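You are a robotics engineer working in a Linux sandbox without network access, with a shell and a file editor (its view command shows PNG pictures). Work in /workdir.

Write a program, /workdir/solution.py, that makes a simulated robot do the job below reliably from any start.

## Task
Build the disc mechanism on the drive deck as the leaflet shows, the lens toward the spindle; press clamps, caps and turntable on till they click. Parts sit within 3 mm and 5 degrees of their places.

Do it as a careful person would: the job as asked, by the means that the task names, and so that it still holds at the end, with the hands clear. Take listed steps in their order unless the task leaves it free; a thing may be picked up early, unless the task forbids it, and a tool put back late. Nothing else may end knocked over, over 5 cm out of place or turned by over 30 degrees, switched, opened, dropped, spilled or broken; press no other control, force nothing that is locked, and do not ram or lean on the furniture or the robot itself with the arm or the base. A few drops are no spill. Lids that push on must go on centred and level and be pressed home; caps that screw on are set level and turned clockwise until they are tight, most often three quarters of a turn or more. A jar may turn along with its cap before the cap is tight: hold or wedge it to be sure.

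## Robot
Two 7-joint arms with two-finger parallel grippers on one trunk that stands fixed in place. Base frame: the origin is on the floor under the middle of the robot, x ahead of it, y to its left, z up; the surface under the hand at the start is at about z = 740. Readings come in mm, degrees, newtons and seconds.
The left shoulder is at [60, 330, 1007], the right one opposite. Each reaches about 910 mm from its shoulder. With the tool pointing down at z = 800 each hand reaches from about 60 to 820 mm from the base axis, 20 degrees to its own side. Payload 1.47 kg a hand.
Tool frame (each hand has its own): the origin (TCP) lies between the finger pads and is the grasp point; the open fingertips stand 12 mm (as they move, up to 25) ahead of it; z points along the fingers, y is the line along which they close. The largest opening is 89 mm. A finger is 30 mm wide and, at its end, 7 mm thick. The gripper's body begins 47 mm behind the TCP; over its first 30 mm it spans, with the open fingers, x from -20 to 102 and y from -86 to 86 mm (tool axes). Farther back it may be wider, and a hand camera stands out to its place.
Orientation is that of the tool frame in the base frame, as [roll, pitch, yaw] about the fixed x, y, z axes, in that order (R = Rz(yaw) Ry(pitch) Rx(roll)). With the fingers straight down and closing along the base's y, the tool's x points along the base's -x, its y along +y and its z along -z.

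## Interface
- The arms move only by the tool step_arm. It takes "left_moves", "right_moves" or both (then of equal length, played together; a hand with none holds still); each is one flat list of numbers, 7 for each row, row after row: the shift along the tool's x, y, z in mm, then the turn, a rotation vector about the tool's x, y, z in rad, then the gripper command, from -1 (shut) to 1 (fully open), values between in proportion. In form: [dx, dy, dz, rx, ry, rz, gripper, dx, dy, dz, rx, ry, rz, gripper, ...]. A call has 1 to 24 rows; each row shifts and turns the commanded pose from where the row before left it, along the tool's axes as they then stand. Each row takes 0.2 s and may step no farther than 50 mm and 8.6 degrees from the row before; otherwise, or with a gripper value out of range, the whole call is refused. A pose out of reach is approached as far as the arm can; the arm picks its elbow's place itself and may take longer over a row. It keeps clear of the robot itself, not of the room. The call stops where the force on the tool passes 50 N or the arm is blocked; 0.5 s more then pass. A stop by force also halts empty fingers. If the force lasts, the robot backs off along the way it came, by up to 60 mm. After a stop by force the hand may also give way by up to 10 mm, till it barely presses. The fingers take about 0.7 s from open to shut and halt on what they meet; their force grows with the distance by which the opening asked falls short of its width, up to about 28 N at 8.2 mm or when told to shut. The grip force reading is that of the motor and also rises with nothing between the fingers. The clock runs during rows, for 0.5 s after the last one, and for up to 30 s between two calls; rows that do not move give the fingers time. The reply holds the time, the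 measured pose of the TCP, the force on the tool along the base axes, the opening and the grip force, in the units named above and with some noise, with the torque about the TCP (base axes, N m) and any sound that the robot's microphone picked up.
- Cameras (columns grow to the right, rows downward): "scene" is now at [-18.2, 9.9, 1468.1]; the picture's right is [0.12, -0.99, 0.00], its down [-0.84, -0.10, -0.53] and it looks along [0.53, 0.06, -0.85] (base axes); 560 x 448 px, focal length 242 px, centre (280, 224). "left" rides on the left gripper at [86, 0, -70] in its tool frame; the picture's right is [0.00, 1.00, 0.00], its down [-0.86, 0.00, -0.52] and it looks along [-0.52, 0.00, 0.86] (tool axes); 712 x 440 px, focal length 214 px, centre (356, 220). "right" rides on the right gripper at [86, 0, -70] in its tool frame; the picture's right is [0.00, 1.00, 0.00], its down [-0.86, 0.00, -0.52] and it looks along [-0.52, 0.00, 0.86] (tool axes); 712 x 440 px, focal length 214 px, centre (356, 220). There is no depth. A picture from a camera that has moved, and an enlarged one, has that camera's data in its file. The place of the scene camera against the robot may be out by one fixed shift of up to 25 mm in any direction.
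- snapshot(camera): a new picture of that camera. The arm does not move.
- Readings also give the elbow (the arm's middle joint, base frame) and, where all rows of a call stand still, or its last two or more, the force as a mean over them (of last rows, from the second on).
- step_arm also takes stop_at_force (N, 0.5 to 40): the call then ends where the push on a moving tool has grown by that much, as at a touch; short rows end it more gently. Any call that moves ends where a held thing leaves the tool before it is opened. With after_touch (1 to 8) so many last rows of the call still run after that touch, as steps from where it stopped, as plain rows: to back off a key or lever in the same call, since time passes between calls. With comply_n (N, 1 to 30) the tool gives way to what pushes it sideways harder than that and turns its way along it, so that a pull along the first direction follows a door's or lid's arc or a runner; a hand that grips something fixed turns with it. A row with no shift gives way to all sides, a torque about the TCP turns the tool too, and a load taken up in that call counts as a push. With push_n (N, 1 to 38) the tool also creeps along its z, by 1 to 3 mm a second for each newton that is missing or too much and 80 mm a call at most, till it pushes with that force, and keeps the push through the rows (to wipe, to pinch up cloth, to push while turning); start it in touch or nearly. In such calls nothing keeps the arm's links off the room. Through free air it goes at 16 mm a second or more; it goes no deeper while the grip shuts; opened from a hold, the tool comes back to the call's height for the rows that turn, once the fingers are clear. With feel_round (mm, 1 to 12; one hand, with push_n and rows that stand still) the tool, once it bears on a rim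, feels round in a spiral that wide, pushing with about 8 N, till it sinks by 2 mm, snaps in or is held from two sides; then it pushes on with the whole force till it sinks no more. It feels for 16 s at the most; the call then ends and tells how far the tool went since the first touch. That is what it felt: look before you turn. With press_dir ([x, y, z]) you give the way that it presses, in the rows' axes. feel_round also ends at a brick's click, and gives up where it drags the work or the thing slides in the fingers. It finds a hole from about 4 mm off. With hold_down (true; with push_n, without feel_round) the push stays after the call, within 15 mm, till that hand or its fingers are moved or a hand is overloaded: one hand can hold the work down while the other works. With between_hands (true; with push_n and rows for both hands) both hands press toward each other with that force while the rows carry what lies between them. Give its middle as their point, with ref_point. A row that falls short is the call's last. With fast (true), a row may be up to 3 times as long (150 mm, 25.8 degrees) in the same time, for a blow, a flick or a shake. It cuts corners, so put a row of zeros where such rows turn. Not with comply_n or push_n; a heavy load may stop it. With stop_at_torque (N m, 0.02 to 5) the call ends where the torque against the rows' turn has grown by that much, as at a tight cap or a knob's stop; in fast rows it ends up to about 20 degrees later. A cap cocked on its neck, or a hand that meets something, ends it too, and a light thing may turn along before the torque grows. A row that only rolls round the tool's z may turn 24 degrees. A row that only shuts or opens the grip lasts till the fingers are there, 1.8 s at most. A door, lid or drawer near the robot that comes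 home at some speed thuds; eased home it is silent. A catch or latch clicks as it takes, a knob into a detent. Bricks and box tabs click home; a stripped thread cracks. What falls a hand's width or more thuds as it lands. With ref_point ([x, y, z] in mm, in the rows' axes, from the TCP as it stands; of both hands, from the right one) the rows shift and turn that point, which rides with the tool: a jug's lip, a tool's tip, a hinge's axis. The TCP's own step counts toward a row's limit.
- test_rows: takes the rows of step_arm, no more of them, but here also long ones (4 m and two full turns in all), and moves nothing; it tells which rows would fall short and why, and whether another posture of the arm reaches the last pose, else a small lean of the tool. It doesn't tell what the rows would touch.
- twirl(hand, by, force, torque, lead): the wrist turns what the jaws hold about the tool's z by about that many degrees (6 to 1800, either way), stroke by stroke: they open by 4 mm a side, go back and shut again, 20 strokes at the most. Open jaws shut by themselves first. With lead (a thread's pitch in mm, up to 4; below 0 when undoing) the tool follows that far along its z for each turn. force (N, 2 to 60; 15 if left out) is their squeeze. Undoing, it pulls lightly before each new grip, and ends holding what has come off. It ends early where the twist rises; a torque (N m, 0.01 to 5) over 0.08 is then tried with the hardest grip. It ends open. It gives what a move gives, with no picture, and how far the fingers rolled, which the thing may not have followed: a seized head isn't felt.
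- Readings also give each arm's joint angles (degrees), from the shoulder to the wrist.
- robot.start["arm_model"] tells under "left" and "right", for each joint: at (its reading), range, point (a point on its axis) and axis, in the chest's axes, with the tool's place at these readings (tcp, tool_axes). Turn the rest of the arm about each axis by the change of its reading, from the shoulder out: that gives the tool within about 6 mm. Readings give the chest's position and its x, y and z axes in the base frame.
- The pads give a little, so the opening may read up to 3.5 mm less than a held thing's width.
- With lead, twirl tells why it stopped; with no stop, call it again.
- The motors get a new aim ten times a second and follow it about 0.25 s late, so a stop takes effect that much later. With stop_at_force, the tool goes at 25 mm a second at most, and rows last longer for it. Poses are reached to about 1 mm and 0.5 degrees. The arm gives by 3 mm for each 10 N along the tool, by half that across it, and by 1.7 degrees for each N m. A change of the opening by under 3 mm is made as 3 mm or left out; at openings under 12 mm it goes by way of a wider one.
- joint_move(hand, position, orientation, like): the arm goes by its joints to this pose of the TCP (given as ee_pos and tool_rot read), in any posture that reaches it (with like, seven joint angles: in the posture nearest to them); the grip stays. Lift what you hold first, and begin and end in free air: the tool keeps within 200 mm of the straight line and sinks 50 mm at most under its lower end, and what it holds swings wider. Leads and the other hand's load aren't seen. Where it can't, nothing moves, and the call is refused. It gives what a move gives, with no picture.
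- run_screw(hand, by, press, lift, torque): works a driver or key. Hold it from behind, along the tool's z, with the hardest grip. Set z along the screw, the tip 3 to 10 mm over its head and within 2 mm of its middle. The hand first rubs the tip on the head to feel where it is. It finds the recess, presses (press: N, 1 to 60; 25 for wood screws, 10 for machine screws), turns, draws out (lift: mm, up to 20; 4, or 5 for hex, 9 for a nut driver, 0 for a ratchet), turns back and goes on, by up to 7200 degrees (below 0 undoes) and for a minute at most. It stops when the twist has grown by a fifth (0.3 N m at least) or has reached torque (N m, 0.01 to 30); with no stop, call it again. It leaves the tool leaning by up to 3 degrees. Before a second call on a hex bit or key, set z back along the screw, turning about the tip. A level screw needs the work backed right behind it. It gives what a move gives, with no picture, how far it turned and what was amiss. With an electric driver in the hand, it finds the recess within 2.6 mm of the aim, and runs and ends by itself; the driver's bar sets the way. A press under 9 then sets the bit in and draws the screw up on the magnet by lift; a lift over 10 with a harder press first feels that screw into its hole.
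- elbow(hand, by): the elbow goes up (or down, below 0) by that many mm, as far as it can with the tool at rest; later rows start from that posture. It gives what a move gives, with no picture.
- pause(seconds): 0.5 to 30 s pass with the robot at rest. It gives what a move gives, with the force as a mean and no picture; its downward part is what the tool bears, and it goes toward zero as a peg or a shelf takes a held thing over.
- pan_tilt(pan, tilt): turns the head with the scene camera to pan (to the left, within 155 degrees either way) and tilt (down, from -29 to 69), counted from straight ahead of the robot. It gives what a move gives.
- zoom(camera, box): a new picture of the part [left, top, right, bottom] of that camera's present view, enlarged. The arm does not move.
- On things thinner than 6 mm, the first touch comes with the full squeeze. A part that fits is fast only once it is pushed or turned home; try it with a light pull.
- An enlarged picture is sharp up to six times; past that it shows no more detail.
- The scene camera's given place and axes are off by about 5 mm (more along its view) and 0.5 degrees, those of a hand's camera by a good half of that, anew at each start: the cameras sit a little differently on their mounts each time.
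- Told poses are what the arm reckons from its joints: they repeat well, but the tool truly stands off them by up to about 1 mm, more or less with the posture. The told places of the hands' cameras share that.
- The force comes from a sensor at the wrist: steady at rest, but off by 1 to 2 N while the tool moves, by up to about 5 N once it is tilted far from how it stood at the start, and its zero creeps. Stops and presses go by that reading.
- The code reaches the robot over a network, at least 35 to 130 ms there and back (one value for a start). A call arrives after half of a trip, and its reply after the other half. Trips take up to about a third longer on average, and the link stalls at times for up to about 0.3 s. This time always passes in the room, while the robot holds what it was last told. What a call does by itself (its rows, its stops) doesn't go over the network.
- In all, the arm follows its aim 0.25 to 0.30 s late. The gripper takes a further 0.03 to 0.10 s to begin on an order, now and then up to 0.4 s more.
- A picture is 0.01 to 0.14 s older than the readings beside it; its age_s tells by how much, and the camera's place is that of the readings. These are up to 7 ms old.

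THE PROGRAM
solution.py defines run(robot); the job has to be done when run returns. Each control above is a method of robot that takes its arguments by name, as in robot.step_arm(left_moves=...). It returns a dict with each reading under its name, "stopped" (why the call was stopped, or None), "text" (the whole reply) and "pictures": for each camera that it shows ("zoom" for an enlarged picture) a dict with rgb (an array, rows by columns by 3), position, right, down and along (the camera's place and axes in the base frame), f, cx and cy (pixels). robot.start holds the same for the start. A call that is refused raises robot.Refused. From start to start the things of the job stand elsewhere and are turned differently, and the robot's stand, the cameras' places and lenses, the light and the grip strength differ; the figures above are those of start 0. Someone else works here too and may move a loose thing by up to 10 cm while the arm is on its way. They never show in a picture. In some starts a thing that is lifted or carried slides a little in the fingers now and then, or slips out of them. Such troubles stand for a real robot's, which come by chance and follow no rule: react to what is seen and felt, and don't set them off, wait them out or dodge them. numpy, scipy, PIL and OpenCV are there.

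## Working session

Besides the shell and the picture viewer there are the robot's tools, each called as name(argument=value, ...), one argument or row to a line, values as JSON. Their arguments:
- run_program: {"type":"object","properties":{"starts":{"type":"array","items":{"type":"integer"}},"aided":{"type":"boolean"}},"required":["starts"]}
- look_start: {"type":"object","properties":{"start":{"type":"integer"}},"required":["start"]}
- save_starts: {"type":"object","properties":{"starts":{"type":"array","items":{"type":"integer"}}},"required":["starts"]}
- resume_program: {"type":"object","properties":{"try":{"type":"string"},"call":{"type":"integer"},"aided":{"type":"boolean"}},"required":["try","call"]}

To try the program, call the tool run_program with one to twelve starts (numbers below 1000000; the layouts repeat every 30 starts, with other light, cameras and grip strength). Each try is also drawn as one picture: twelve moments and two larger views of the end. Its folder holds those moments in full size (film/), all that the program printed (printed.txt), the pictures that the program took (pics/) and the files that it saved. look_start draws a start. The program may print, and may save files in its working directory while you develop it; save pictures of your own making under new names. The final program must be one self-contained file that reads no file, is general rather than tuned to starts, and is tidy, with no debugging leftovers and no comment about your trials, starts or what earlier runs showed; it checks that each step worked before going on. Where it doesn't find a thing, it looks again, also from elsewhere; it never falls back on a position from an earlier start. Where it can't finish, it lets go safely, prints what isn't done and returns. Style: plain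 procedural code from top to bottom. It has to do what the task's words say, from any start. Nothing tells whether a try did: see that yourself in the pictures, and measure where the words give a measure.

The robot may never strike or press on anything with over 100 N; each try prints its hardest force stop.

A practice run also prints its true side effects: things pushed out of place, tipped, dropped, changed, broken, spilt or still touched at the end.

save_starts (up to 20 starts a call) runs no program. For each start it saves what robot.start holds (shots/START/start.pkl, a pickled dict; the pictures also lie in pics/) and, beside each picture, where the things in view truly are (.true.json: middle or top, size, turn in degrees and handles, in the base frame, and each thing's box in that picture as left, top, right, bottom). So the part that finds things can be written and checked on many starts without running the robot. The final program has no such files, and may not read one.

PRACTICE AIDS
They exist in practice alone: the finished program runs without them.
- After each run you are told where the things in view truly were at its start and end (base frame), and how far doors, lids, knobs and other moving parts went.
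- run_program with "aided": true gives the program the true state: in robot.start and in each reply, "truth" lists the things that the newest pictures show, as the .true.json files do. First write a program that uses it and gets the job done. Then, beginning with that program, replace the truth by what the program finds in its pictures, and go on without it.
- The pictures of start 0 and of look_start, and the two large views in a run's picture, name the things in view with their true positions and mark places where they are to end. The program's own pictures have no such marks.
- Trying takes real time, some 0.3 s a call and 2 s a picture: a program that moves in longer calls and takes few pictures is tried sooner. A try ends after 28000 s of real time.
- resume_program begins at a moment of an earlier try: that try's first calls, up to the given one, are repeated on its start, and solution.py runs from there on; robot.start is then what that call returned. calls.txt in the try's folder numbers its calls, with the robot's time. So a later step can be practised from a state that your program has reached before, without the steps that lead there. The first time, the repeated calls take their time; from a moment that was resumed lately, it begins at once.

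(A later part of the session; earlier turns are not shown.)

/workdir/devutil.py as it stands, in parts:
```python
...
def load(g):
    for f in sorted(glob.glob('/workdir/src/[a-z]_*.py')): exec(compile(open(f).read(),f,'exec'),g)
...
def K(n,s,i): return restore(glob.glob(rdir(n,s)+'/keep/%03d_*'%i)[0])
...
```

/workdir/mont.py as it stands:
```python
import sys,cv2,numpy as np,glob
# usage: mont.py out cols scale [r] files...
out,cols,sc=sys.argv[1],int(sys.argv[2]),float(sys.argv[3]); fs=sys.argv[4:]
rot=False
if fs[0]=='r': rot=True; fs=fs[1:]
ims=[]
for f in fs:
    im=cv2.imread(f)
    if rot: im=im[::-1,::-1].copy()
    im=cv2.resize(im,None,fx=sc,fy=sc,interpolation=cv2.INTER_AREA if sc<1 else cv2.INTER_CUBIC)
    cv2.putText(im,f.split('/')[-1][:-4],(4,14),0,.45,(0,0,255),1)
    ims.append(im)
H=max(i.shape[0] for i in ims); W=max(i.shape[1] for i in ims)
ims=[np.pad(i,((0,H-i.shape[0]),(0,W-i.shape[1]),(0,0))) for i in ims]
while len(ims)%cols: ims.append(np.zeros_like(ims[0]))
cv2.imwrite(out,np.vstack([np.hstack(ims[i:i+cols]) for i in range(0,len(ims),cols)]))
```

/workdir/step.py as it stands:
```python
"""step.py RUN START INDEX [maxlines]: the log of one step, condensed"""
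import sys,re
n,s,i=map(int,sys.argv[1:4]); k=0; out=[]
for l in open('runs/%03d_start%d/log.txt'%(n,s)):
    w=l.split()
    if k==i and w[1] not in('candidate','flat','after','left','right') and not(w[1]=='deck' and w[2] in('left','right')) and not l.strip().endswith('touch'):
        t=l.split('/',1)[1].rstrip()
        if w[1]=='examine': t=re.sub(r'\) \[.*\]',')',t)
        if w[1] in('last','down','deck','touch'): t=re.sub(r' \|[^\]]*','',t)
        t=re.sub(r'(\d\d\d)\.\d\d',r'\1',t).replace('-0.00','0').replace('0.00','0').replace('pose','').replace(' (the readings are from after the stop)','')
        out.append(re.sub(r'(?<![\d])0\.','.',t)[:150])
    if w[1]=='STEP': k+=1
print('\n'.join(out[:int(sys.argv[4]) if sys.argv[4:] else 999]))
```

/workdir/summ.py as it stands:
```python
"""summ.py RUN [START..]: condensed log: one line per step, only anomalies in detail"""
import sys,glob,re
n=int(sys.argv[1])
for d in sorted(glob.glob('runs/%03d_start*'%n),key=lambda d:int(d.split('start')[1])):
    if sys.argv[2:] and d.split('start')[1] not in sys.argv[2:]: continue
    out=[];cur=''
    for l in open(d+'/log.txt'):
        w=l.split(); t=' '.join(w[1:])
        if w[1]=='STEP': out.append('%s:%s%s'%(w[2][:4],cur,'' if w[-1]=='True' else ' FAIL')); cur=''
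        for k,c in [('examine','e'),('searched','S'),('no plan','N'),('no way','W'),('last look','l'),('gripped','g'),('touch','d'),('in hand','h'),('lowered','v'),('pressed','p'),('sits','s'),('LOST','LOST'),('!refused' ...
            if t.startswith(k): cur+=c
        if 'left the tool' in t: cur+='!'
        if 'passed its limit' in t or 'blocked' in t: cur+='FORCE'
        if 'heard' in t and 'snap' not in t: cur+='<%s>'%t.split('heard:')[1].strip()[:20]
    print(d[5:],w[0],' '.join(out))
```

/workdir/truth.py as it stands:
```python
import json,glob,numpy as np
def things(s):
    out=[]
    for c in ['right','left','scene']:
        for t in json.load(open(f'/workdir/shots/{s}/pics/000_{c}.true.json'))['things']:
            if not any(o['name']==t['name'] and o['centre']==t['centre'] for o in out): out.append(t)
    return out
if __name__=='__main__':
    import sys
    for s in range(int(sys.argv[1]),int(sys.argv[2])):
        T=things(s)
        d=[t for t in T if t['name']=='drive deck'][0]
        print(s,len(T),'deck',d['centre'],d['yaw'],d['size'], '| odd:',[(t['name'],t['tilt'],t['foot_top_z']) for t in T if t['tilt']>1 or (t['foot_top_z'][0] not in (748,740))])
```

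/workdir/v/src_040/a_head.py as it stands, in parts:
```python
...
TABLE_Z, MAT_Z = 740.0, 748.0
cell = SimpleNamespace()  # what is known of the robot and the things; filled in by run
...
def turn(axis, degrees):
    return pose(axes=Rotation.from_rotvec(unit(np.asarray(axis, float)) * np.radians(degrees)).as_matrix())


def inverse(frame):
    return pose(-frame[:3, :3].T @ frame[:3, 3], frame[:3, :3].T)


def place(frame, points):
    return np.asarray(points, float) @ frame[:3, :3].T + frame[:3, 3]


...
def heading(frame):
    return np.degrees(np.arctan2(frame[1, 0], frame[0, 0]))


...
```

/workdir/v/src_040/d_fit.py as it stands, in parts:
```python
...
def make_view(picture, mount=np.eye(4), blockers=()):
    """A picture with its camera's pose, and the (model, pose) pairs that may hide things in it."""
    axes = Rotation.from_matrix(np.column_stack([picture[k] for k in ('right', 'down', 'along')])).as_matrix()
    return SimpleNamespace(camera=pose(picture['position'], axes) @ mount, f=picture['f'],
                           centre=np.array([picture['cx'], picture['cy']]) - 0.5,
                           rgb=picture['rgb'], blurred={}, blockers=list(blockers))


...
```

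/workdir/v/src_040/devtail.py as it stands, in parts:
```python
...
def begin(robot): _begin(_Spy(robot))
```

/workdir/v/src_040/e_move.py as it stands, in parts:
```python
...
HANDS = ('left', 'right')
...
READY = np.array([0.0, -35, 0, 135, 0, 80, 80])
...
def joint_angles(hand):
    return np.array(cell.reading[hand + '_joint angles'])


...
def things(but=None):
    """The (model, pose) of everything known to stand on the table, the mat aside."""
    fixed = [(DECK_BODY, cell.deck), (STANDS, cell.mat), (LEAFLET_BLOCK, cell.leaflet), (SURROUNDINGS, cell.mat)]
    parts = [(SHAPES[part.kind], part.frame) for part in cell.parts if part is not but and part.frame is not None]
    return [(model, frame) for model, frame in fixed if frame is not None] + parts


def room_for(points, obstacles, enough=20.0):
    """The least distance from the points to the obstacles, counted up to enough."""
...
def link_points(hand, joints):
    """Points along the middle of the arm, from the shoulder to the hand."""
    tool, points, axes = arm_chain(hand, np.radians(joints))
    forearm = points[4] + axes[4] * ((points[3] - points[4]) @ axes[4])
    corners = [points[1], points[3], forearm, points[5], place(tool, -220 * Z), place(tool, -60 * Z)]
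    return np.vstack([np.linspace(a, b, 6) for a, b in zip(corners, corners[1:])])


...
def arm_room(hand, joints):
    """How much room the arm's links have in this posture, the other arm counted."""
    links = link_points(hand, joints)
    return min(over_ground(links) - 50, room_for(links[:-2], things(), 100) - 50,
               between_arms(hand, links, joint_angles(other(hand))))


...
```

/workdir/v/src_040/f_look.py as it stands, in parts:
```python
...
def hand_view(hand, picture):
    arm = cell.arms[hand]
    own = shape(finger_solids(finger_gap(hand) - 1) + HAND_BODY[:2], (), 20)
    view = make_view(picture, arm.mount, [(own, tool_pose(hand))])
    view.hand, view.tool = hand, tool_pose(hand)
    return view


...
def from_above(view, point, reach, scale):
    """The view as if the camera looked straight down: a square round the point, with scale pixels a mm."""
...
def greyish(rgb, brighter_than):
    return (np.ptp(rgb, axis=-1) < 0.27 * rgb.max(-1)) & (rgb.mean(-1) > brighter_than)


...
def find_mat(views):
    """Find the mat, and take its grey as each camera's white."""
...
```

View /workdir/runs/040_start105/film.png

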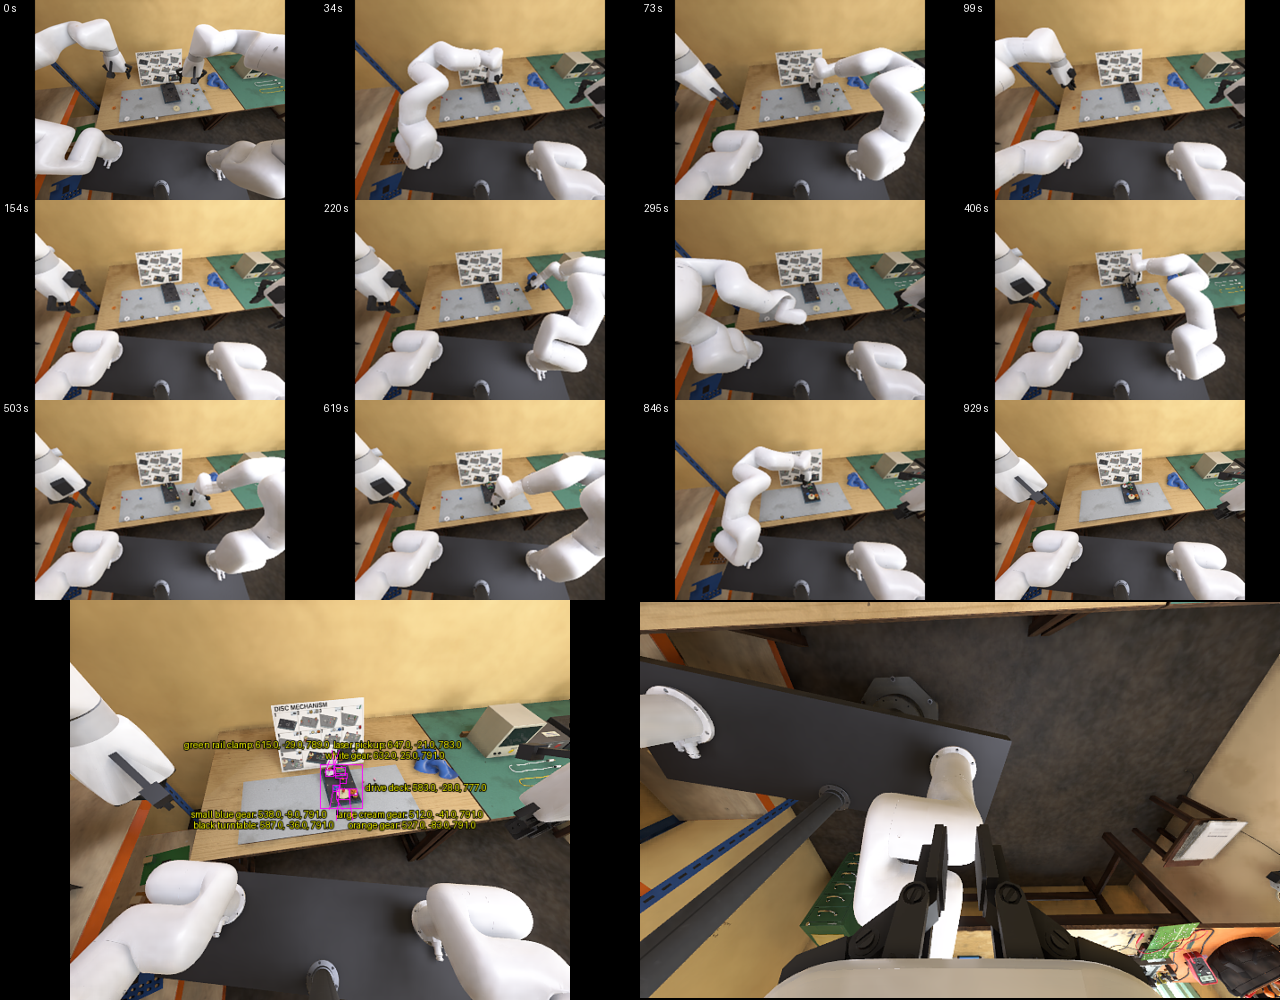

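```bash
cd /workdir && for s in 105 101 103 108; do echo == $s; grep -n -B2 -A2 -E 'FORCE|!call' runs/040_start$s/log.txt | grep -v candidate | grep -E -B2 -A2 'FORCE|thud|left the tool|dropped' | cut -c1-260 | head -14; done; python3 step.py 40 96 0 14 | cut -c1-170;  python3 step.py 40 101 10 16 | cut -c1-170
```

```text
== 105
== 101
89-537/c161/k18 down [-0.94 0.27 -0.07 | -0.19 0.05 0.27] [-0.20 0.30 -0.50]
90-543/c163/k18 gripped 24.10 25.90 [-0.30 0.30 0.10] [-0.94 0.27 0.13 | -0.19 0.05 0.27]
91:544/c164/k18   !call 164 step_arm stopped in row 4 (right hand): the held thing left the tool 
92-558/c172/k19 examine gear motor 8.62 0.74 0.89 pose([445.34 -420.98 748.11] z[0.00 0.00 1.00] h0.0) [-0.00 -0.05 0.11 | -0.20 0.14 0.00] 0
93-559/c172/k19 planned []
== 103
82-537/c135/k12 deck 0.52 [-0.11 0.15 0.21 | -0.28 0.30 -0.05]
83-544/c140/k13 lowered [0.55 0.34 0.49 | -0.17 0.10 -0.01] [-1.10 0.00 3.50]
84:551/c142/k13   !call 142 step_arm stopped in row 4 (right hand): the held thing left the tool 
85-554/c145/k13 deck 0.54 [0.16 0.30 -0.03 | -0.13 0.19 0.04]
86-554/c145/k14 sits [0.74 0.54 0.34] [0.39 -0.01 0.09 | 0.11 0.31 -0.00]
== 108
101-608/c195/k21 deck 0.59 [0.81 0.18 -0.02 | -0.17 0.04 -0.12]
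102-615/c200/k22 lowered [-0.38 0.55 0.32 | -0.03 -0.02 -0.21] [-0.50 -1.10 3.30]
103:623/c202/k22   !call 202 step_arm stopped in row 3 (right hand): the held thing left the tool 
104-625/c205/k22 deck 0.60 [1.03 -0.35 -0.16 | -0.11 0.02 -0.47]
105-625/c205/k23 sits [0.81 0.76 0.43] [-0.31 0.08 0.11 | -0.01 -0.06 0.00]
c63/k1 sag right -.15 4.50
c90/k4 sag left -.15 4.70
c114/k10 examine gear motor 7.09 .77 .71 ([290 -262 748] z[0 0 1.00] h.0) 0
c114/k10 planned []
c114/k10 plan left 6.75 36 True ([290 -262 780] z[0 0 -1.00] h-75.0)
c118/k10 last look .88 [.17 .02 0]
c123/k11 down [.21 -.50 .76] [-.70 -.30 -.40]
c125/k11 gripped 0 22.50 [-.80 -.30 0] [.21 -.50 .76 | .22 -.05 -.10]
c133/k12 examine gear motor 1.51 .14 .67 ([280 -234 758] z[.01 -1.00 -.07] h90.3) 0
c133/k12 examine gear motor 8.74 .78 .87 ([280 -233 748] z[0 0 1.00] h-143.8) 1200
c139/k13 examine gear motor 6.89 .75 .63 ([280 -233 747] z[0 0 1.00] h.0) 0
c139/k13 planned []
c139/k13 plan left 9.56 36 True ([280 -233 780] z[0 0 -1.00] h-45.0)
c142/k13 last look .89 [0 -.06 0]
c553/k82 examine white gear 5.74 .77 .84 ([674 279 747] z[0 0 1.00] h.0) 0
c553/k82 planned []
c553/k82 plan left 7.18 25 True ([670 279 778] z[0 0 -1.00] h.0)
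c557/k82 last look .88 [-.04 .22 0]
c562/k83 down [.08 -.25 .19] [.60 .30 .10]
c564/k83 gripped 12.30 27.80 [.50 .20 .30] [.08 -.25 .19 | 0 0 0]
c570/k83 in hand [.63 .63] [.22 .14 .05 | -.01 2.17 0]
c572/k84 deck .65 [-.16 .24 -.10]
c573/k85   !call 573 step_arm None left hand out of reach, approached as far as the arm can: row 1 (row 1: the arm is stretched; short by 4.0 mm and 1
c574/k85   !call 574 step_arm None left hand out of reach, approached as far as the arm can: row 1 (row 1: the arm is stretched; short by 4.0 mm and 1
c575/k85   !call 575 step_arm None left hand out of reach, approached as far as the arm can: row 1 (row 1: the arm is stretched; short by 4.0 mm and 1
c576/k85   !call 576 step_arm None left hand out of reach, approached as far as the arm can: row 1 (row 1: the arm is stretched; short by 3.0 mm and 1
c576/k85 set down ([706 95.49 779] z[0 0 -1.00] h-15.0) [19.94 56.99 0 61.68 0 61.33 4.92]
c577/k85   !call 577 step_arm None left hand out of reach, approached as far as the arm can: row 1 (row 1: the arm is stretched; short by 15.0 mm and 
c577/k85 set down ([711 98.04 779] z[0 0 -1.00] h-105.0) [19.61 58.10 0 59.67 0 62.23 -85.42]
c578/k85   !call 578 step_arm None left hand out of reach, approached as far as the arm can: row 1 (row 1: the arm is stretched; short by 12.0 mm and 
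```

```bash
cd /workdir && grep -n FORCE summ.py | cut -c1-300; grep -n '!call' runs/040_start105/log.txt | grep -v 'touch $' | grep -v 'snap' | cut -c1-420 | head -8; echo; awk -F/ '$2>="c566" && $2<="c600" && length($2)==4' runs/040_start101/log.txt | cut -c1-330
```

```text
13:        if 'passed its limit' in t or 'blocked' in t: cur+='FORCE'
1:7/c5/k0   !call 5 joint_move stopped (left hand): the arm was blocked the left forearm leant on something, up to 17 N
2:8/c6/k0   !call 6 pause None the left forearm leant on something, up to 13 N
3:43/c9/k1   !call 9 joint_move None the left forearm leant on something, up to 13 N
4:44/c10/k1   !call 10 joint_move stopped (left hand): the arm was blocked the left forearm leant on something, up to 51 N / hardest press of base, trunk or arm so far: 40 N
5:46/c11/k1   !call 11 joint_move None the left forearm leant on something, up to 4 N / hardest press of base, trunk or arm so far: 40 N
6:46/c12/k1   !call 12 pause None hardest press of base, trunk or arm so far: 40 N
8:67/c16/k1   !call 16 joint_move None hardest press of base, trunk or arm so far: 40 N
9:68/c17/k1   !call 17 pause None hardest press of base, trunk or arm so far: 40 N

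1179/c570/k83 in hand [0.63 0.63] [0.22 0.14 0.05 | -0.01 2.17 0.00]
1180/c572/k84 deck 0.65 [-0.16 0.24 -0.10 | 0.13 0.02 -0.03]
1182/c573/k85   !call 573 step_arm None left hand out of reach, approached as far as the arm can: row 1 (row 1: the arm is stretched; short by 4.0 mm and 1.0 degrees)
1183/c574/k85   !call 574 step_arm None left hand out of reach, approached as far as the arm can: row 1 (row 1: the arm is stretched; short by 4.0 mm and 1.0 degrees)
1184/c575/k85   !call 575 step_arm None left hand out of reach, approached as far as the arm can: row 1 (row 1: the arm is stretched; short by 4.0 mm and 1.0 degrees)
1185/c576/k85   !call 576 step_arm None left hand out of reach, approached as far as the arm can: row 1 (row 1: the arm is stretched; short by 3.0 mm and 1.0 degrees)
1190/c576/k85 set down pose([706.62 95.49 779.65] z[-0.00 0.00 -1.00] h-15.0) [19.94 56.99 -0.00 61.68 -0.00 61.33 4.92]
1196/c577/k85   !call 577 step_arm None left hand out of reach, approached as far as the arm can: row 1 (row 1: the arm is stretched; short by 15.0 mm and 0.0 degrees)
1196/c577/k85 set down pose([711.44 98.04 779.65] z[0.00 0.00 -1.00] h-105.0) [19.61 58.10 -0.00 59.67 -0.00 62.23 -85.42]
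1197/c578/k85   !call 578 step_arm None left hand out of reach, approached as far as the arm can: row 1 (row 1: the arm is stretched; short by 12.0 mm and 0.0 degrees)
1197/c578/k85 set down pose([709.17 90.68 779.65] z[-0.00 -0.00 -1.00] h75.0) [20.25 58.23 -0.00 59.42 -0.00 62.35 95.22]
1198/c579/k85   !call 579 step_arm None left hand out of reach, approached as far as the arm can: row 1 (row 1: the arm is stretched; short by 23.0 mm and 0.0 degrees)
1198/c579/k85 set down pose([670.92 279.35 778.66] z[0.00 0.00 -1.00] h0.0) [4.75 40.49 -0.00 91.30 0.00 48.22 4.73]
1204/c582/k85   !call 582 step_arm stopped in row 6 (left hand): touch 
1204/c582/k85 touch [0.68 -0.15 0.29 | 0.00 0.20 -0.10] [0.70 0.10 0.30]
1213/c591/k86 examine white gear 5.84 0.73 0.93 pose([674.73 279.55 748.11] z[0.00 -0.00 1.00] h0.0) [0.57 -0.54 0.11 | 0.12 0.06 0.00] 0
1214/c591/k86 planned []
1214/c591/k86 plan left 10.02 25 True pose([671.26 281.55 778.67] z[0.00 0.00 -1.00] h-30.0)
1216/c594/k86 last look 0.86 [0.09 -0.10 0.00 | 0.05 0.03 -0.00]
1220/c599/k87 down [-0.35 -0.25 0.38 | -0.00 0.00 -0.10] [0.70 0.00 -0.10]
```

```bash
cd /workdir; grep -l -E 'leant|hardest press' runs/*/log.txt; for f in $(grep -l -E 'leant|hardest press' runs/*/log.txt); do echo $f; grep -E 'leant' $f | head -3 | cut -c1-200; done; head -14 runs/040_start105/calls.txt; ls runs/040_start105/pics | head; ls runs/040_start105/film; cat src/devtail.py
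```

```text
runs/009_start2/log.txt
runs/020_start13/log.txt
runs/040_start105/log.txt
runs/009_start2/log.txt
   2/   0/1   !call 1 joint_move stopped (left hand): the arm was blocked (forearm on something outside); the commanded pose is now the measured one the left forearm leant on something, up to 46 N / s
   5/   2/2   !call 2 joint_move None the left forearm leant on something, up to 16 N / stops so far: 1
runs/020_start13/log.txt
1610/c779/k94   !call 779 step_arm stopped in row 6 (right hand): touch the right wrist leant on something, up to 7 N
runs/040_start105/log.txt
7/c5/k0   !call 5 joint_move stopped (left hand): the arm was blocked the left forearm leant on something, up to 17 N
8/c6/k0   !call 6 pause None the left forearm leant on something, up to 13 N
43/c9/k1   !call 9 joint_move None the left forearm leant on something, up to 13 N
1 1.1 s pause
2 1.1 s snapshot
3 1.2 s snapshot
4 7.1 s joint_move
5 9.0 s joint_move
6 10.0 s pause
7 10.1 s snapshot
8 10.1 s snapshot
9 21.2 s joint_move
10 22.1 s joint_move
11 24.7 s joint_move
12 25.8 s pause
13 25.8 s zoom
14 28.4 s zoom
000_left.json
000_left.png
000_right.json
000_right.png
000_scene.json
000_scene.png
002_left.json
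002_left.png
003_right.json
003_right.png
00_0s.png
01_34s.png
02_73s.png
03_99s.png
04_154s.png
05_220s.png
06_295s.png
07_406s.png
08_503s.png
09_619s.png
10_846s.png
11_929s.png


import pickle as _pk, time as _tm, copy as _cp, os as _os
_T0 = _tm.time(); _N = [0]
def _fmt(a):
    if isinstance(a, (float, np.floating)): return '%.2f' % a
    if isinstance(a, np.ndarray) and a.shape == (4, 4): return 'pose(%s z%s h%.1f)' % (_fmt(a[:3, 3]), _fmt(a[:3, 2]), heading(a))
    if isinstance(a, np.ndarray) and a.shape == (6,): return '[%s | %s]' % (' '.join('%.2f' % v for v in a[:3]), ' '.join('%.2f' % v for v in np.degrees(a[3:])))
    if isinstance(a, (np.ndarray, list, tuple)): return '[' + ' '.join(_fmt(v) for v in a) + ']'
    return str(a)
def note(*args):
    with open('log.txt', 'a') as f: f.write('%.0f/c%d/k%d ' % (_tm.time() - _T0, _CALLS[0], _N[0]) + ' '.join(_fmt(a) for a in args) + '\n')
def keep(tag, views, **extra):
    vs = [SimpleNamespace(**{**vars(v), 'blurred': {}, 'rgb': cv2.imencode('.jpg', v.rgb, [cv2.IMWRITE_JPEG_QUALITY, 96, cv2.IMWRITE_JPEG_SAMPLING_FACTOR, cv2.IMWRITE_JPEG_SAMPLING_FACTOR_444])[1]}) for v in views]
    state = {k: v for k, v in vars(cell).items() if k not in ('robot', 'reading')}
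    state['reading'] = {k: v for k, v in cell.reading.items() if k != 'pictures'}
    _N[0] += 1
    _os.makedirs('keep', exist_ok=True)
    _pk.dump(dict(tag=tag, views=vs, state=state, call=_CALLS[0], **extra), open('keep/%03d_%s.pkl' % (_N[0], tag), 'wb'))
class _Spy:
    """logs every call that stops or says something unusual"""
    def __init__(self, robot): self._r = robot; self.start = robot.start; self.Refused = robot.Refused
    def __getattr__(self, name):
        f = getattr(self._r, name)
        def call(**k):
            _CALLS[0] += 1
            try: r = f(**k)
            except self._r.Refused as e:
                note('  !refused', name, str(e)[:300]); raise
            if name not in ('zoom', 'snapshot'):
                extra = [l for l in r['text'].splitlines() if l.strip() and not l.startswith(('clock', 'left_', 'right_', 'chest', 'head pan', 'stops so far', 'stopped')) and 'joints allow' not in l]
                if r.get('stopped') or extra: note('  !call %d' % _CALLS[0], name, str(r.get('stopped')).split('; the commanded')[0].replace('the force on the tool changed by as much as was asked', 'touch'), ' / '.join(extra)[:400])
            if r.get('truth'): _TRUTH[:] = r['truth']
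            return r
        return call
_CALLS = [0]; _TRUTH = []
_begin = begin
def begin(robot): _begin(_Spy(robot))
```

save_starts(
  starts=[105,45,75],
)

```text
shots/105: start.pkl, pics/000_scene.true.json, pics/000_right.true.json, pics/000_left.true.json
shots/45: start.pkl, pics/000_scene.true.json, pics/000_right.true.json, pics/000_left.true.json
shots/75: start.pkl, pics/000_scene.true.json, pics/000_right.true.json, pics/000_left.true.json
```

```bash
cd /workdir && export OMP_NUM_THREADS=1 OPENBLAS_NUM_THREADS=1 && cat > q6.py <<'EOF'
from devutil import *
np.set_printoptions(suppress=True,linewidth=160)
def start_state(s):
    st=pickle.load(open(f'shots/{s}/start.pkl','rb'))
    begin(SimpleNamespace(start=st))
    views=[hand_view(h,st['pictures'][h]) for h in HANDS]
    return st,views,find_mat(views)
if __name__=='__main__':
  for s in (105,45,75,15):
    st,views,ok=start_state(s)
    now=joint_angles('left')
    print(s,ok,cell.mat[:3,3].round(),round(heading(cell.mat),1),now,st['left_elbow'],st['left_ee_pos'])
    print([int(room_for(link_points('left',j)[:-2],things(),200)-50) for j in np.linspace(now,READY,16)])
  d=K(40,105,1); print(cell.mat[:3,3].round(),heading(cell.mat)); j=joint_angles('left'); print(j,cell.reading['left_elbow'],cell.reading['left_ee_pos'])
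  K(40,105,10); print(cell.mat[:3,3].round(),heading(cell.mat)); print(place(inverse(cell.mat),link_points('left',j))[::3].round())
EOF
python3 q6.py; python3 mont.py v/a.png 2 1.2 runs/040_start105/film/00_0s.png runs/040_start105/film/01_34s.png
```

```text
105 True [508.  24. 748.] 13.6 [  87.1  -47.7  -56.7  118.7  -38.    91.7 -140. ] [93.9, 529.0, 1225.1] [443.8, 297.6, 1051.0]
[-10, -17, -24, -30, -33, -30, -20, -7, 8, 24, 43, 62, 81, 101, 121, 140]
45 True [504.  25. 748.] 13.6 [  67.8  -39.5  -37.7  123.   -23.    90.3 -142.9] [31.9, 484.9, 1260.1] [383.7, 258.7, 1084.1]
[-8, -4, 0, 5, 12, 20, 29, 39, 50, 62, 74, 87, 101, 114, 127, 141]
75 True [505.  26. 748.] 13.6 [  30.5  -23.2  -10.6  117.8   -4.2   85.2 -158.9] [5.8, 372.9, 1297.1] [403.5, 225.9, 1097.6]
[114, 114, 114, 114, 115, 116, 117, 118, 120, 122, 125, 128, 131, 134, 138, 142]
15 True [508.  25. 748.] 13.7 [  67.3  -42.   -37.6  124.8  -24.1   90.6 -142.9] [25.9, 494.9, 1252.9] [378.1, 267.3, 1080.4]
[-21, -17, -11, -5, 2, 12, 22, 33, 45, 57, 71, 84, 98, 112, 126, 139]
[508.  24. 748.] 13.560545423550737
[  73.7  -50.1  -48.2  123.2  -33.4   90.9 -112.3] [41.1, 535.1, 1222.0] [412.5, 321.2, 1069.5]
[506.  23. 748.] 13.417464185878027
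[[-362.  402.  257.]
 [-345.  524.  386.]
 [-333.  606.  472.]
 [-315.  626.  510.]
 [-303.  639.  535.]
 [-167.  486.  551.]
 [ -77.  384.  562.]
 [ -46.  349.  548.]
 [ -26.  325.  540.]
 [ -24.  319.  444.]]
```

View /workdir/v/a.png

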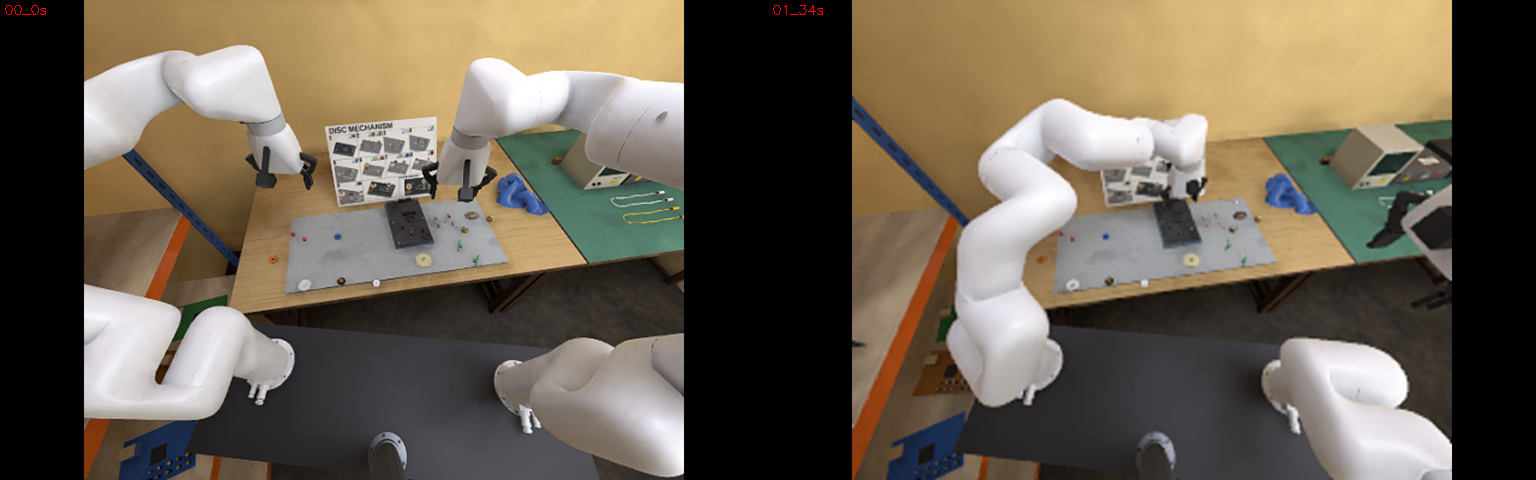

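save_starts(
  starts=[122,152,182,212,135,165,195,225,255,285,315,345,128,158,188,126,156,186,150,180],
)

```text
shots/122: start.pkl, pics/000_scene.true.json, pics/000_right.true.json, pics/000_left.true.json
shots/152: start.pkl, pics/000_scene.true.json, pics/000_right.true.json, pics/000_left.true.json
shots/182: start.pkl, pics/000_scene.true.json, pics/000_right.true.json, pics/000_left.true.json
shots/212: start.pkl, pics/000_scene.true.json, pics/000_right.true.json, pics/000_left.true.json
shots/135: start.pkl, pics/000_scene.true.json, pics/000_right.true.json, pics/000_left.true.json
shots/165: start.pkl, pics/000_scene.true.json, pics/000_right.true.json, pics/000_left.true.json
shots/195: start.pkl, pics/000_scene.true.json, pics/000_right.true.json, pics/000_left.true.json
shots/225: start.pkl, pics/000_scene.true.json, pics/000_right.true.json, pics/000_left.true.json
shots/255: start.pkl, pics/000_scene.true.json, pics/000_right.true.json, pics/000_left.true.json
shots/285: start.pkl, pics/000_scene.true.json, pics/000_right.true.json, pics/000_left.true.json
shots/315: start.pkl, pics/000_scene.true.json, pics/000_right.true.json, pics/000_left.true.json
shots/345: start.pkl, pics/000_scene.true.json, pics/000_right.true.json, pics/000_left.true.json
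shots/128: start.pkl, pics/000_scene.true.json, pics/000_right.true.json, pics/000_left.true.json
shots/158: start.pkl, pics/000_scene.true.json, pics/000_right.true.json, pics/000_left.true.json
shots/188: start.pkl, pics/000_scene.true.json, pics/000_right.true.json, pics/000_left.true.json
shots/126: start.pkl, pics/000_scene.true.json, pics/000_right.true.json, pics/000_left.true.json
shots/156: start.pkl, pics/000_scene.true.json, pics/000_right.true.json, pics/000_left.true.json
shots/186: start.pkl, pics/000_scene.true.json, pics/000_right.true.json, pics/000_left.true.json
shots/150: start.pkl, pics/000_scene.true.json, pics/000_right.true.json, pics/000_left.true.json
shots/180: start.pkl, pics/000_scene.true.json, pics/000_right.true.json, pics/000_left.true.json
```

```bash
cd /workdir && export OMP_NUM_THREADS=1 OPENBLAS_NUM_THREADS=1 && cat > q7.py <<'EOF'
from q6 import *
for s in sorted(int(os.path.basename(d)) for d in glob.glob('shots/*') if os.path.basename(d).isdigit()):
    st,views,ok=start_state(s)
    pickle.dump(cell.mat,open(f'v/mat_{s}.pkl','wb'))
    sh=place(inverse(cell.mat),[60,330,1007])
    print(s,s%30,ok,cell.mat[:2,3].round(),round(heading(cell.mat)),'shoulder y',round(sh[1]),'room',[(int(arm_room(h,joint_angles(h))),int(min(arm_room(h,j) for j in np.linspace(joint_angles(h),READY,16)))) for h in HANDS])
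EOF
timeout 550 python3 q7.py
```

```text
0 0 True [461.  54.] 1 shoulder y 281 room [(50, 50), (50, 50)]
1 1 True [575.  13.] 14 shoulder y 433 room [(50, 50), (50, 50)]
2 2 True [489.  14.] 11 shoulder y 394 room [(9, -27), (50, 50)]
3 3 True [484. 137.] 12 shoulder y 279 room [(50, 50), (50, 50)]
4 4 True [470.  56.] 4 shoulder y 300 room [(50, 50), (50, 50)]
5 5 True [586. -71.] -4 shoulder y 358 room [(50, 50), (50, 50)]
6 6 True [431.  66.] -4 shoulder y 241 room [(50, 50), (50, 50)]
7 7 True [494.  48.] 2 shoulder y 299 room [(50, 50), (50, 50)]
8 8 True [430.  58.] -2 shoulder y 256 room [(50, 50), (50, 50)]
9 9 True [484. -31.] -9 shoulder y 290 room [(50, 50), (50, 50)]
10 10 True [479. -38.] -7 shoulder y 317 room [(50, 50), (50, 50)]
11 11 True [583. -74.] -5 shoulder y 356 room [(50, 50), (50, 50)]
12 12 True [430.  30.] 5 shoulder y 329 room [(50, 50), (50, 50)]
13 13 True [ 484. -113.] -15 shoulder y 320 room [(50, 50), (50, 50)]
14 14 True [546. -52.] 2 shoulder y 401 room [(50, 50), (50, 50)]
15 15 True [508.  25.] 14 shoulder y 403 room [(-21, -21), (50, 50)]
16 16 True [487. -45.] 8 shoulder y 432 room [(21, 17), (50, 50)]
17 17 True [571. -59.] 1 shoulder y 397 room [(50, 50), (50, 50)]
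18 18 True [612. -62.] -9 shoulder y 305 room [(50, 50), (50, 50)]
19 19 True [ 498. -108.] -2 shoulder y 423 room [(18, 18), (50, 50)]
45 15 True [504.  25.] 14 shoulder y 401 room [(-8, -8), (50, 50)]
75 15 True [505.  26.] 14 shoulder y 400 room [(50, 50), (50, 50)]
105 15 True [508.  24.] 14 shoulder y 402 room [(-10, -33), (50, 50)]
122 2 True [486.  17.] 11 shoulder y 390 room [(38, 38), (50, 50)]
126 6 True [436.  61.] -3 shoulder y 247 room [(50, 50), (50, 50)]
128 8 True [426.  62.] -3 shoulder y 249 room [(50, 50), (50, 50)]
135 15 True [501.  20.] 13 shoulder y 402 room [(33, 32), (50, 50)]
150 0 True [460.  54.] 1 shoulder y 282 room [(50, 50), (50, 50)]
152 2 True [487.  18.] 11 shoulder y 389 room [(2, -5), (50, 50)]
156 6 True [428.  65.] -3 shoulder y 243 room [(50, 50), (50, 50)]
158 8 True [428.  60.] -3 shoulder y 254 room [(50, 50), (50, 50)]
165 15 True [504.  20.] 14 shoulder y 405 room [(50, 50), (50, 50)]
180 0 True [462.  55.] 1 shoulder y 281 room [(50, 50), (50, 50)]
182 2 True [486.  16.] 12 shoulder y 393 room [(50, 50), (50, 50)]
186 6 True [434.  68.] -3 shoulder y 241 room [(50, 50), (50, 50)]
188 8 True [837. -57.] 31 shoulder y 729 room [(-121, -121), (50, 50)]
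195 15 True [506.  24.] 13 shoulder y 401 room [(50, 50), (50, 50)]
212 2 True [487.  16.] 11 shoulder y 390 room [(50, 50), (50, 50)]
225 15 True [504.  25.] 14 shoulder y 402 room [(50, 50), (50, 50)]
255 15 True [502.  23.] 14 shoulder y 403 room [(50, 50), (50, 50)]
285 15 True [508.  26.] 14 shoulder y 403 room [(50, 50), (50, 50)]
315 15 True [501.  27.] 14 shoulder y 398 room [(-3, -18), (50, 50)]
345 15 True [505.  25.] 14 shoulder y 402 room [(50, 50), (50, 50)]
```

```bash
cd /workdir; python3 mont.py v/a.png 2 0.9 shots/188/pics/000_left.png shots/188/pics/000_right.png shots/158/pics/000_left.png shots/158/pics/000_right.png
```

```text
(no output)
```

View /workdir/v/a.png

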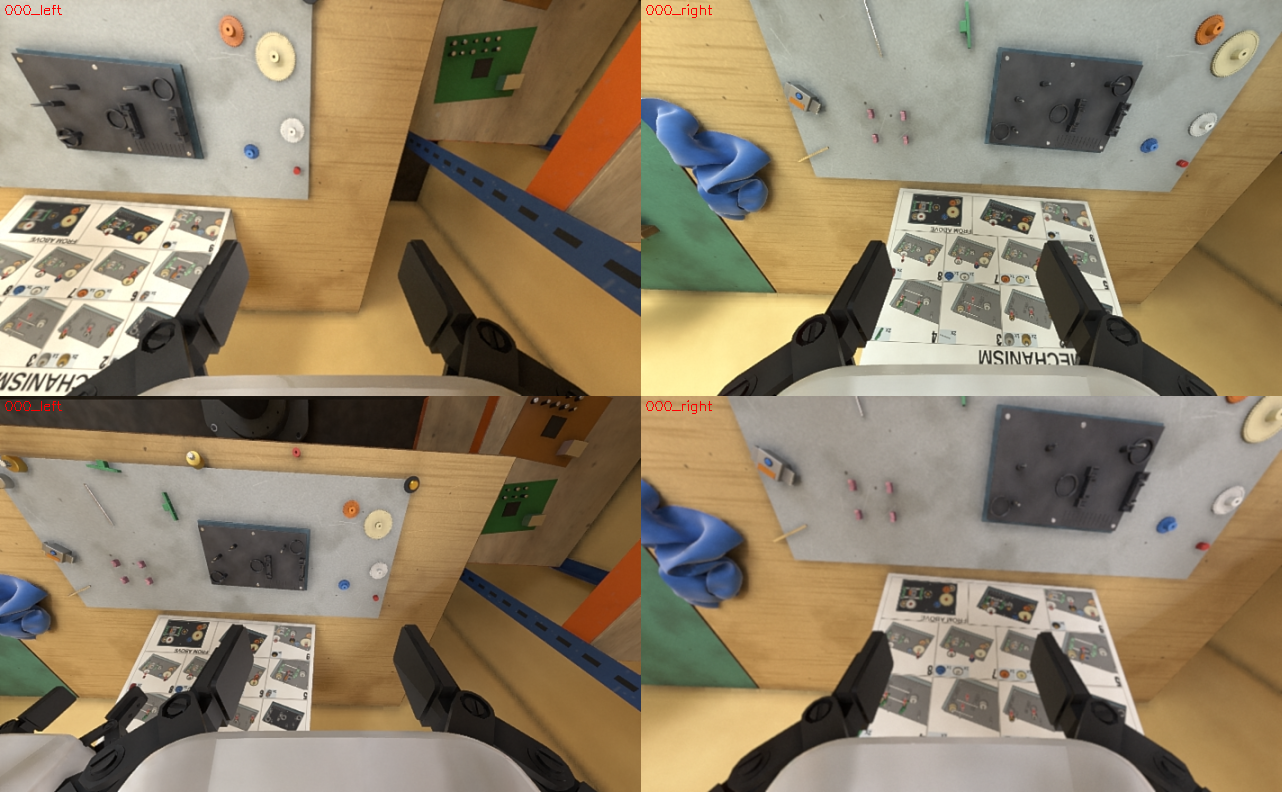

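```bash
cd /workdir && export OMP_NUM_THREADS=1 OPENBLAS_NUM_THREADS=1 && cat > q8.py <<'EOF'
from devutil import *
def scores(views,scale=.15):
    centre=np.array([500,0,MAT_Z]); size=(320,760); evidence=0
    for view in views:
        level = from_above(view, centre, 260 + 380, scale)
        ticks = (np.arange(len(level.rgb)) - len(level.rgb) // 2) / scale
        ground = centre + np.stack(np.meshgrid(ticks, -ticks, [0]), -1)[:, :, 0]
        evidence = evidence + (level.seen * (2*greyish(level.rgb,80)-1)).astype(np.float32)
    half = int((np.hypot(*size) / 2 + 20) * scale)
    ticks = np.arange(-half, half + 1) / scale
    grid = np.stack(np.meshgrid(ticks, -ticks, [0]), -1)[:, :, 0]
    S=[]
    for degrees in range(-30,31,2):
        outside = (np.abs(place(turn(Z, -degrees), grid)[..., :2]) - np.array(size) / 2).max(2)
        kernel = np.where(outside < 0, 1, np.where(outside < 16, -1, 0)).astype(np.float32)
        S.append(cv2.filter2D(evidence, -1, kernel, borderType=cv2.BORDER_CONSTANT))
    return np.max(S,0)/(320*760*scale**2),ground
for s in sorted(int(os.path.basename(d)) for d in glob.glob('shots/*') if os.path.basename(d).isdigit()):
    st=pickle.load(open(f'shots/{s}/start.pkl','rb')); begin(SimpleNamespace(start=st))
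    views=[hand_view(h,st['pictures'][h]) for h in HANDS]; sc=make_view(st['pictures']['scene']); sc.hand=None
    true=pickle.load(open(f'v/mat_{s%30}.pkl','rb')); out=[]
    for vs in (views,[sc],views+[sc]):
        S,g=scores(vs); d=np.linalg.norm(g-true[:3,3],axis=2); inr=np.linalg.norm(g-[500,0,MAT_Z],axis=2)<220
        out.append('%.2f %.2f %.2f'%(S[d<40].max(),S[d>120].max(),S[(d>120)&inr].max()))
    print(s,' | '.join(out))
EOF
timeout 550 python3 q8.py
```

```text
0 1.43 0.92 0.92 | 0.75 0.70 0.48 | 1.95 1.22 1.22
1 1.26 0.73 0.73 | 0.60 0.60 0.34 | 1.86 1.02 1.02
2 1.44 0.92 0.92 | 0.82 0.52 0.52 | 2.25 1.44 1.44
3 1.34 0.87 0.86 | 0.75 0.62 0.45 | 1.96 1.42 1.25
4 1.56 1.03 1.03 | 0.75 0.49 0.49 | 2.29 1.52 1.52
5 1.36 0.92 0.92 | 0.63 0.72 0.44 | 1.95 1.28 1.28
6 1.11 0.77 0.77 | 0.79 0.73 0.49 | 1.85 1.21 1.21
7 1.44 0.86 0.86 | 0.78 0.68 0.48 | 2.21 1.32 1.32
8 1.53 1.03 1.03 | 0.82 0.56 0.56 | 2.23 1.53 1.53
9 1.45 0.96 0.96 | 0.77 0.49 0.49 | 2.09 1.34 1.34
10 1.40 0.93 0.93 | 0.77 0.48 0.48 | 1.94 1.22 1.22
11 1.41 0.92 0.92 | 0.72 0.71 0.46 | 2.00 1.25 1.25
12 1.22 0.85 0.85 | 0.77 0.48 0.48 | 1.90 1.25 1.25
13 1.41 0.94 0.87 | 0.78 0.49 0.46 | 2.14 1.39 1.30
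14 1.53 0.98 0.98 | 0.76 0.55 0.48 | 2.13 1.32 1.32
15 1.54 1.03 1.03 | 0.77 0.60 0.52 | 2.26 1.54 1.54
16 1.42 0.98 0.98 | 0.79 0.49 0.49 | 2.21 1.45 1.45
17 1.37 0.82 0.82 | 0.74 0.66 0.44 | 2.00 1.17 1.17
18 1.47 1.01 1.01 | 0.80 0.76 0.52 | 2.14 1.42 1.42
19 1.24 0.77 0.76 | 0.82 0.58 0.53 | 1.97 1.29 1.29
45 1.48 1.00 1.00 | 0.76 0.52 0.48 | 2.21 1.47 1.47
75 1.61 1.16 1.16 | 0.80 0.77 0.51 | 2.40 1.67 1.67
105 1.47 1.02 1.02 | 0.81 0.72 0.50 | 2.25 1.50 1.50
122 1.61 1.12 1.12 | 0.82 0.52 0.52 | 2.37 1.57 1.57
126 0.85 0.55 0.55 | 0.79 0.61 0.49 | 1.56 1.05 0.96
128 1.14 0.83 0.74 | 0.75 0.49 0.49 | 1.74 1.09 1.09
135 1.56 1.07 1.07 | 0.80 0.68 0.48 | 2.27 1.49 1.49
150 1.57 0.97 0.97 | 0.83 0.67 0.50 | 2.26 1.37 1.37
152 1.53 0.95 0.95 | 0.78 0.46 0.46 | 2.29 1.40 1.40
156 1.60 1.08 1.08 | 0.80 0.78 0.52 | 2.37 1.59 1.59
158 1.14 0.77 0.72 | 0.80 0.57 0.57 | 1.91 1.26 1.26
165 1.24 0.86 0.86 | 0.78 0.48 0.48 | 2.01 1.33 1.33
180 1.02 0.70 0.70 | 0.78 0.67 0.49 | 1.70 1.09 1.09
182 1.42 1.00 1.00 | 0.83 0.63 0.53 | 2.05 1.41 1.41
186 1.22 0.81 0.81 | 0.82 0.71 0.53 | 1.87 1.20 1.20
188 1.01 1.06 0.88 | 0.79 0.52 0.52 | 1.68 1.19 1.15
195 1.63 1.06 1.06 | 0.78 0.60 0.49 | 2.40 1.52 1.52
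212 1.46 0.93 0.93 | 0.79 0.72 0.50 | 2.23 1.43 1.43
225 1.50 1.03 1.03 | 0.80 0.66 0.49 | 2.20 1.44 1.44
255 1.56 0.99 0.99 | 0.77 0.77 0.50 | 2.23 1.40 1.40
285 1.50 0.97 0.97 | 0.69 0.71 0.43 | 2.11 1.38 1.38
315 1.55 1.11 1.11 | 0.81 0.76 0.53 | 2.16 1.52 1.52
345 1.57 1.08 1.08 | 0.86 0.79 0.55 | 2.36 1.56 1.56
```

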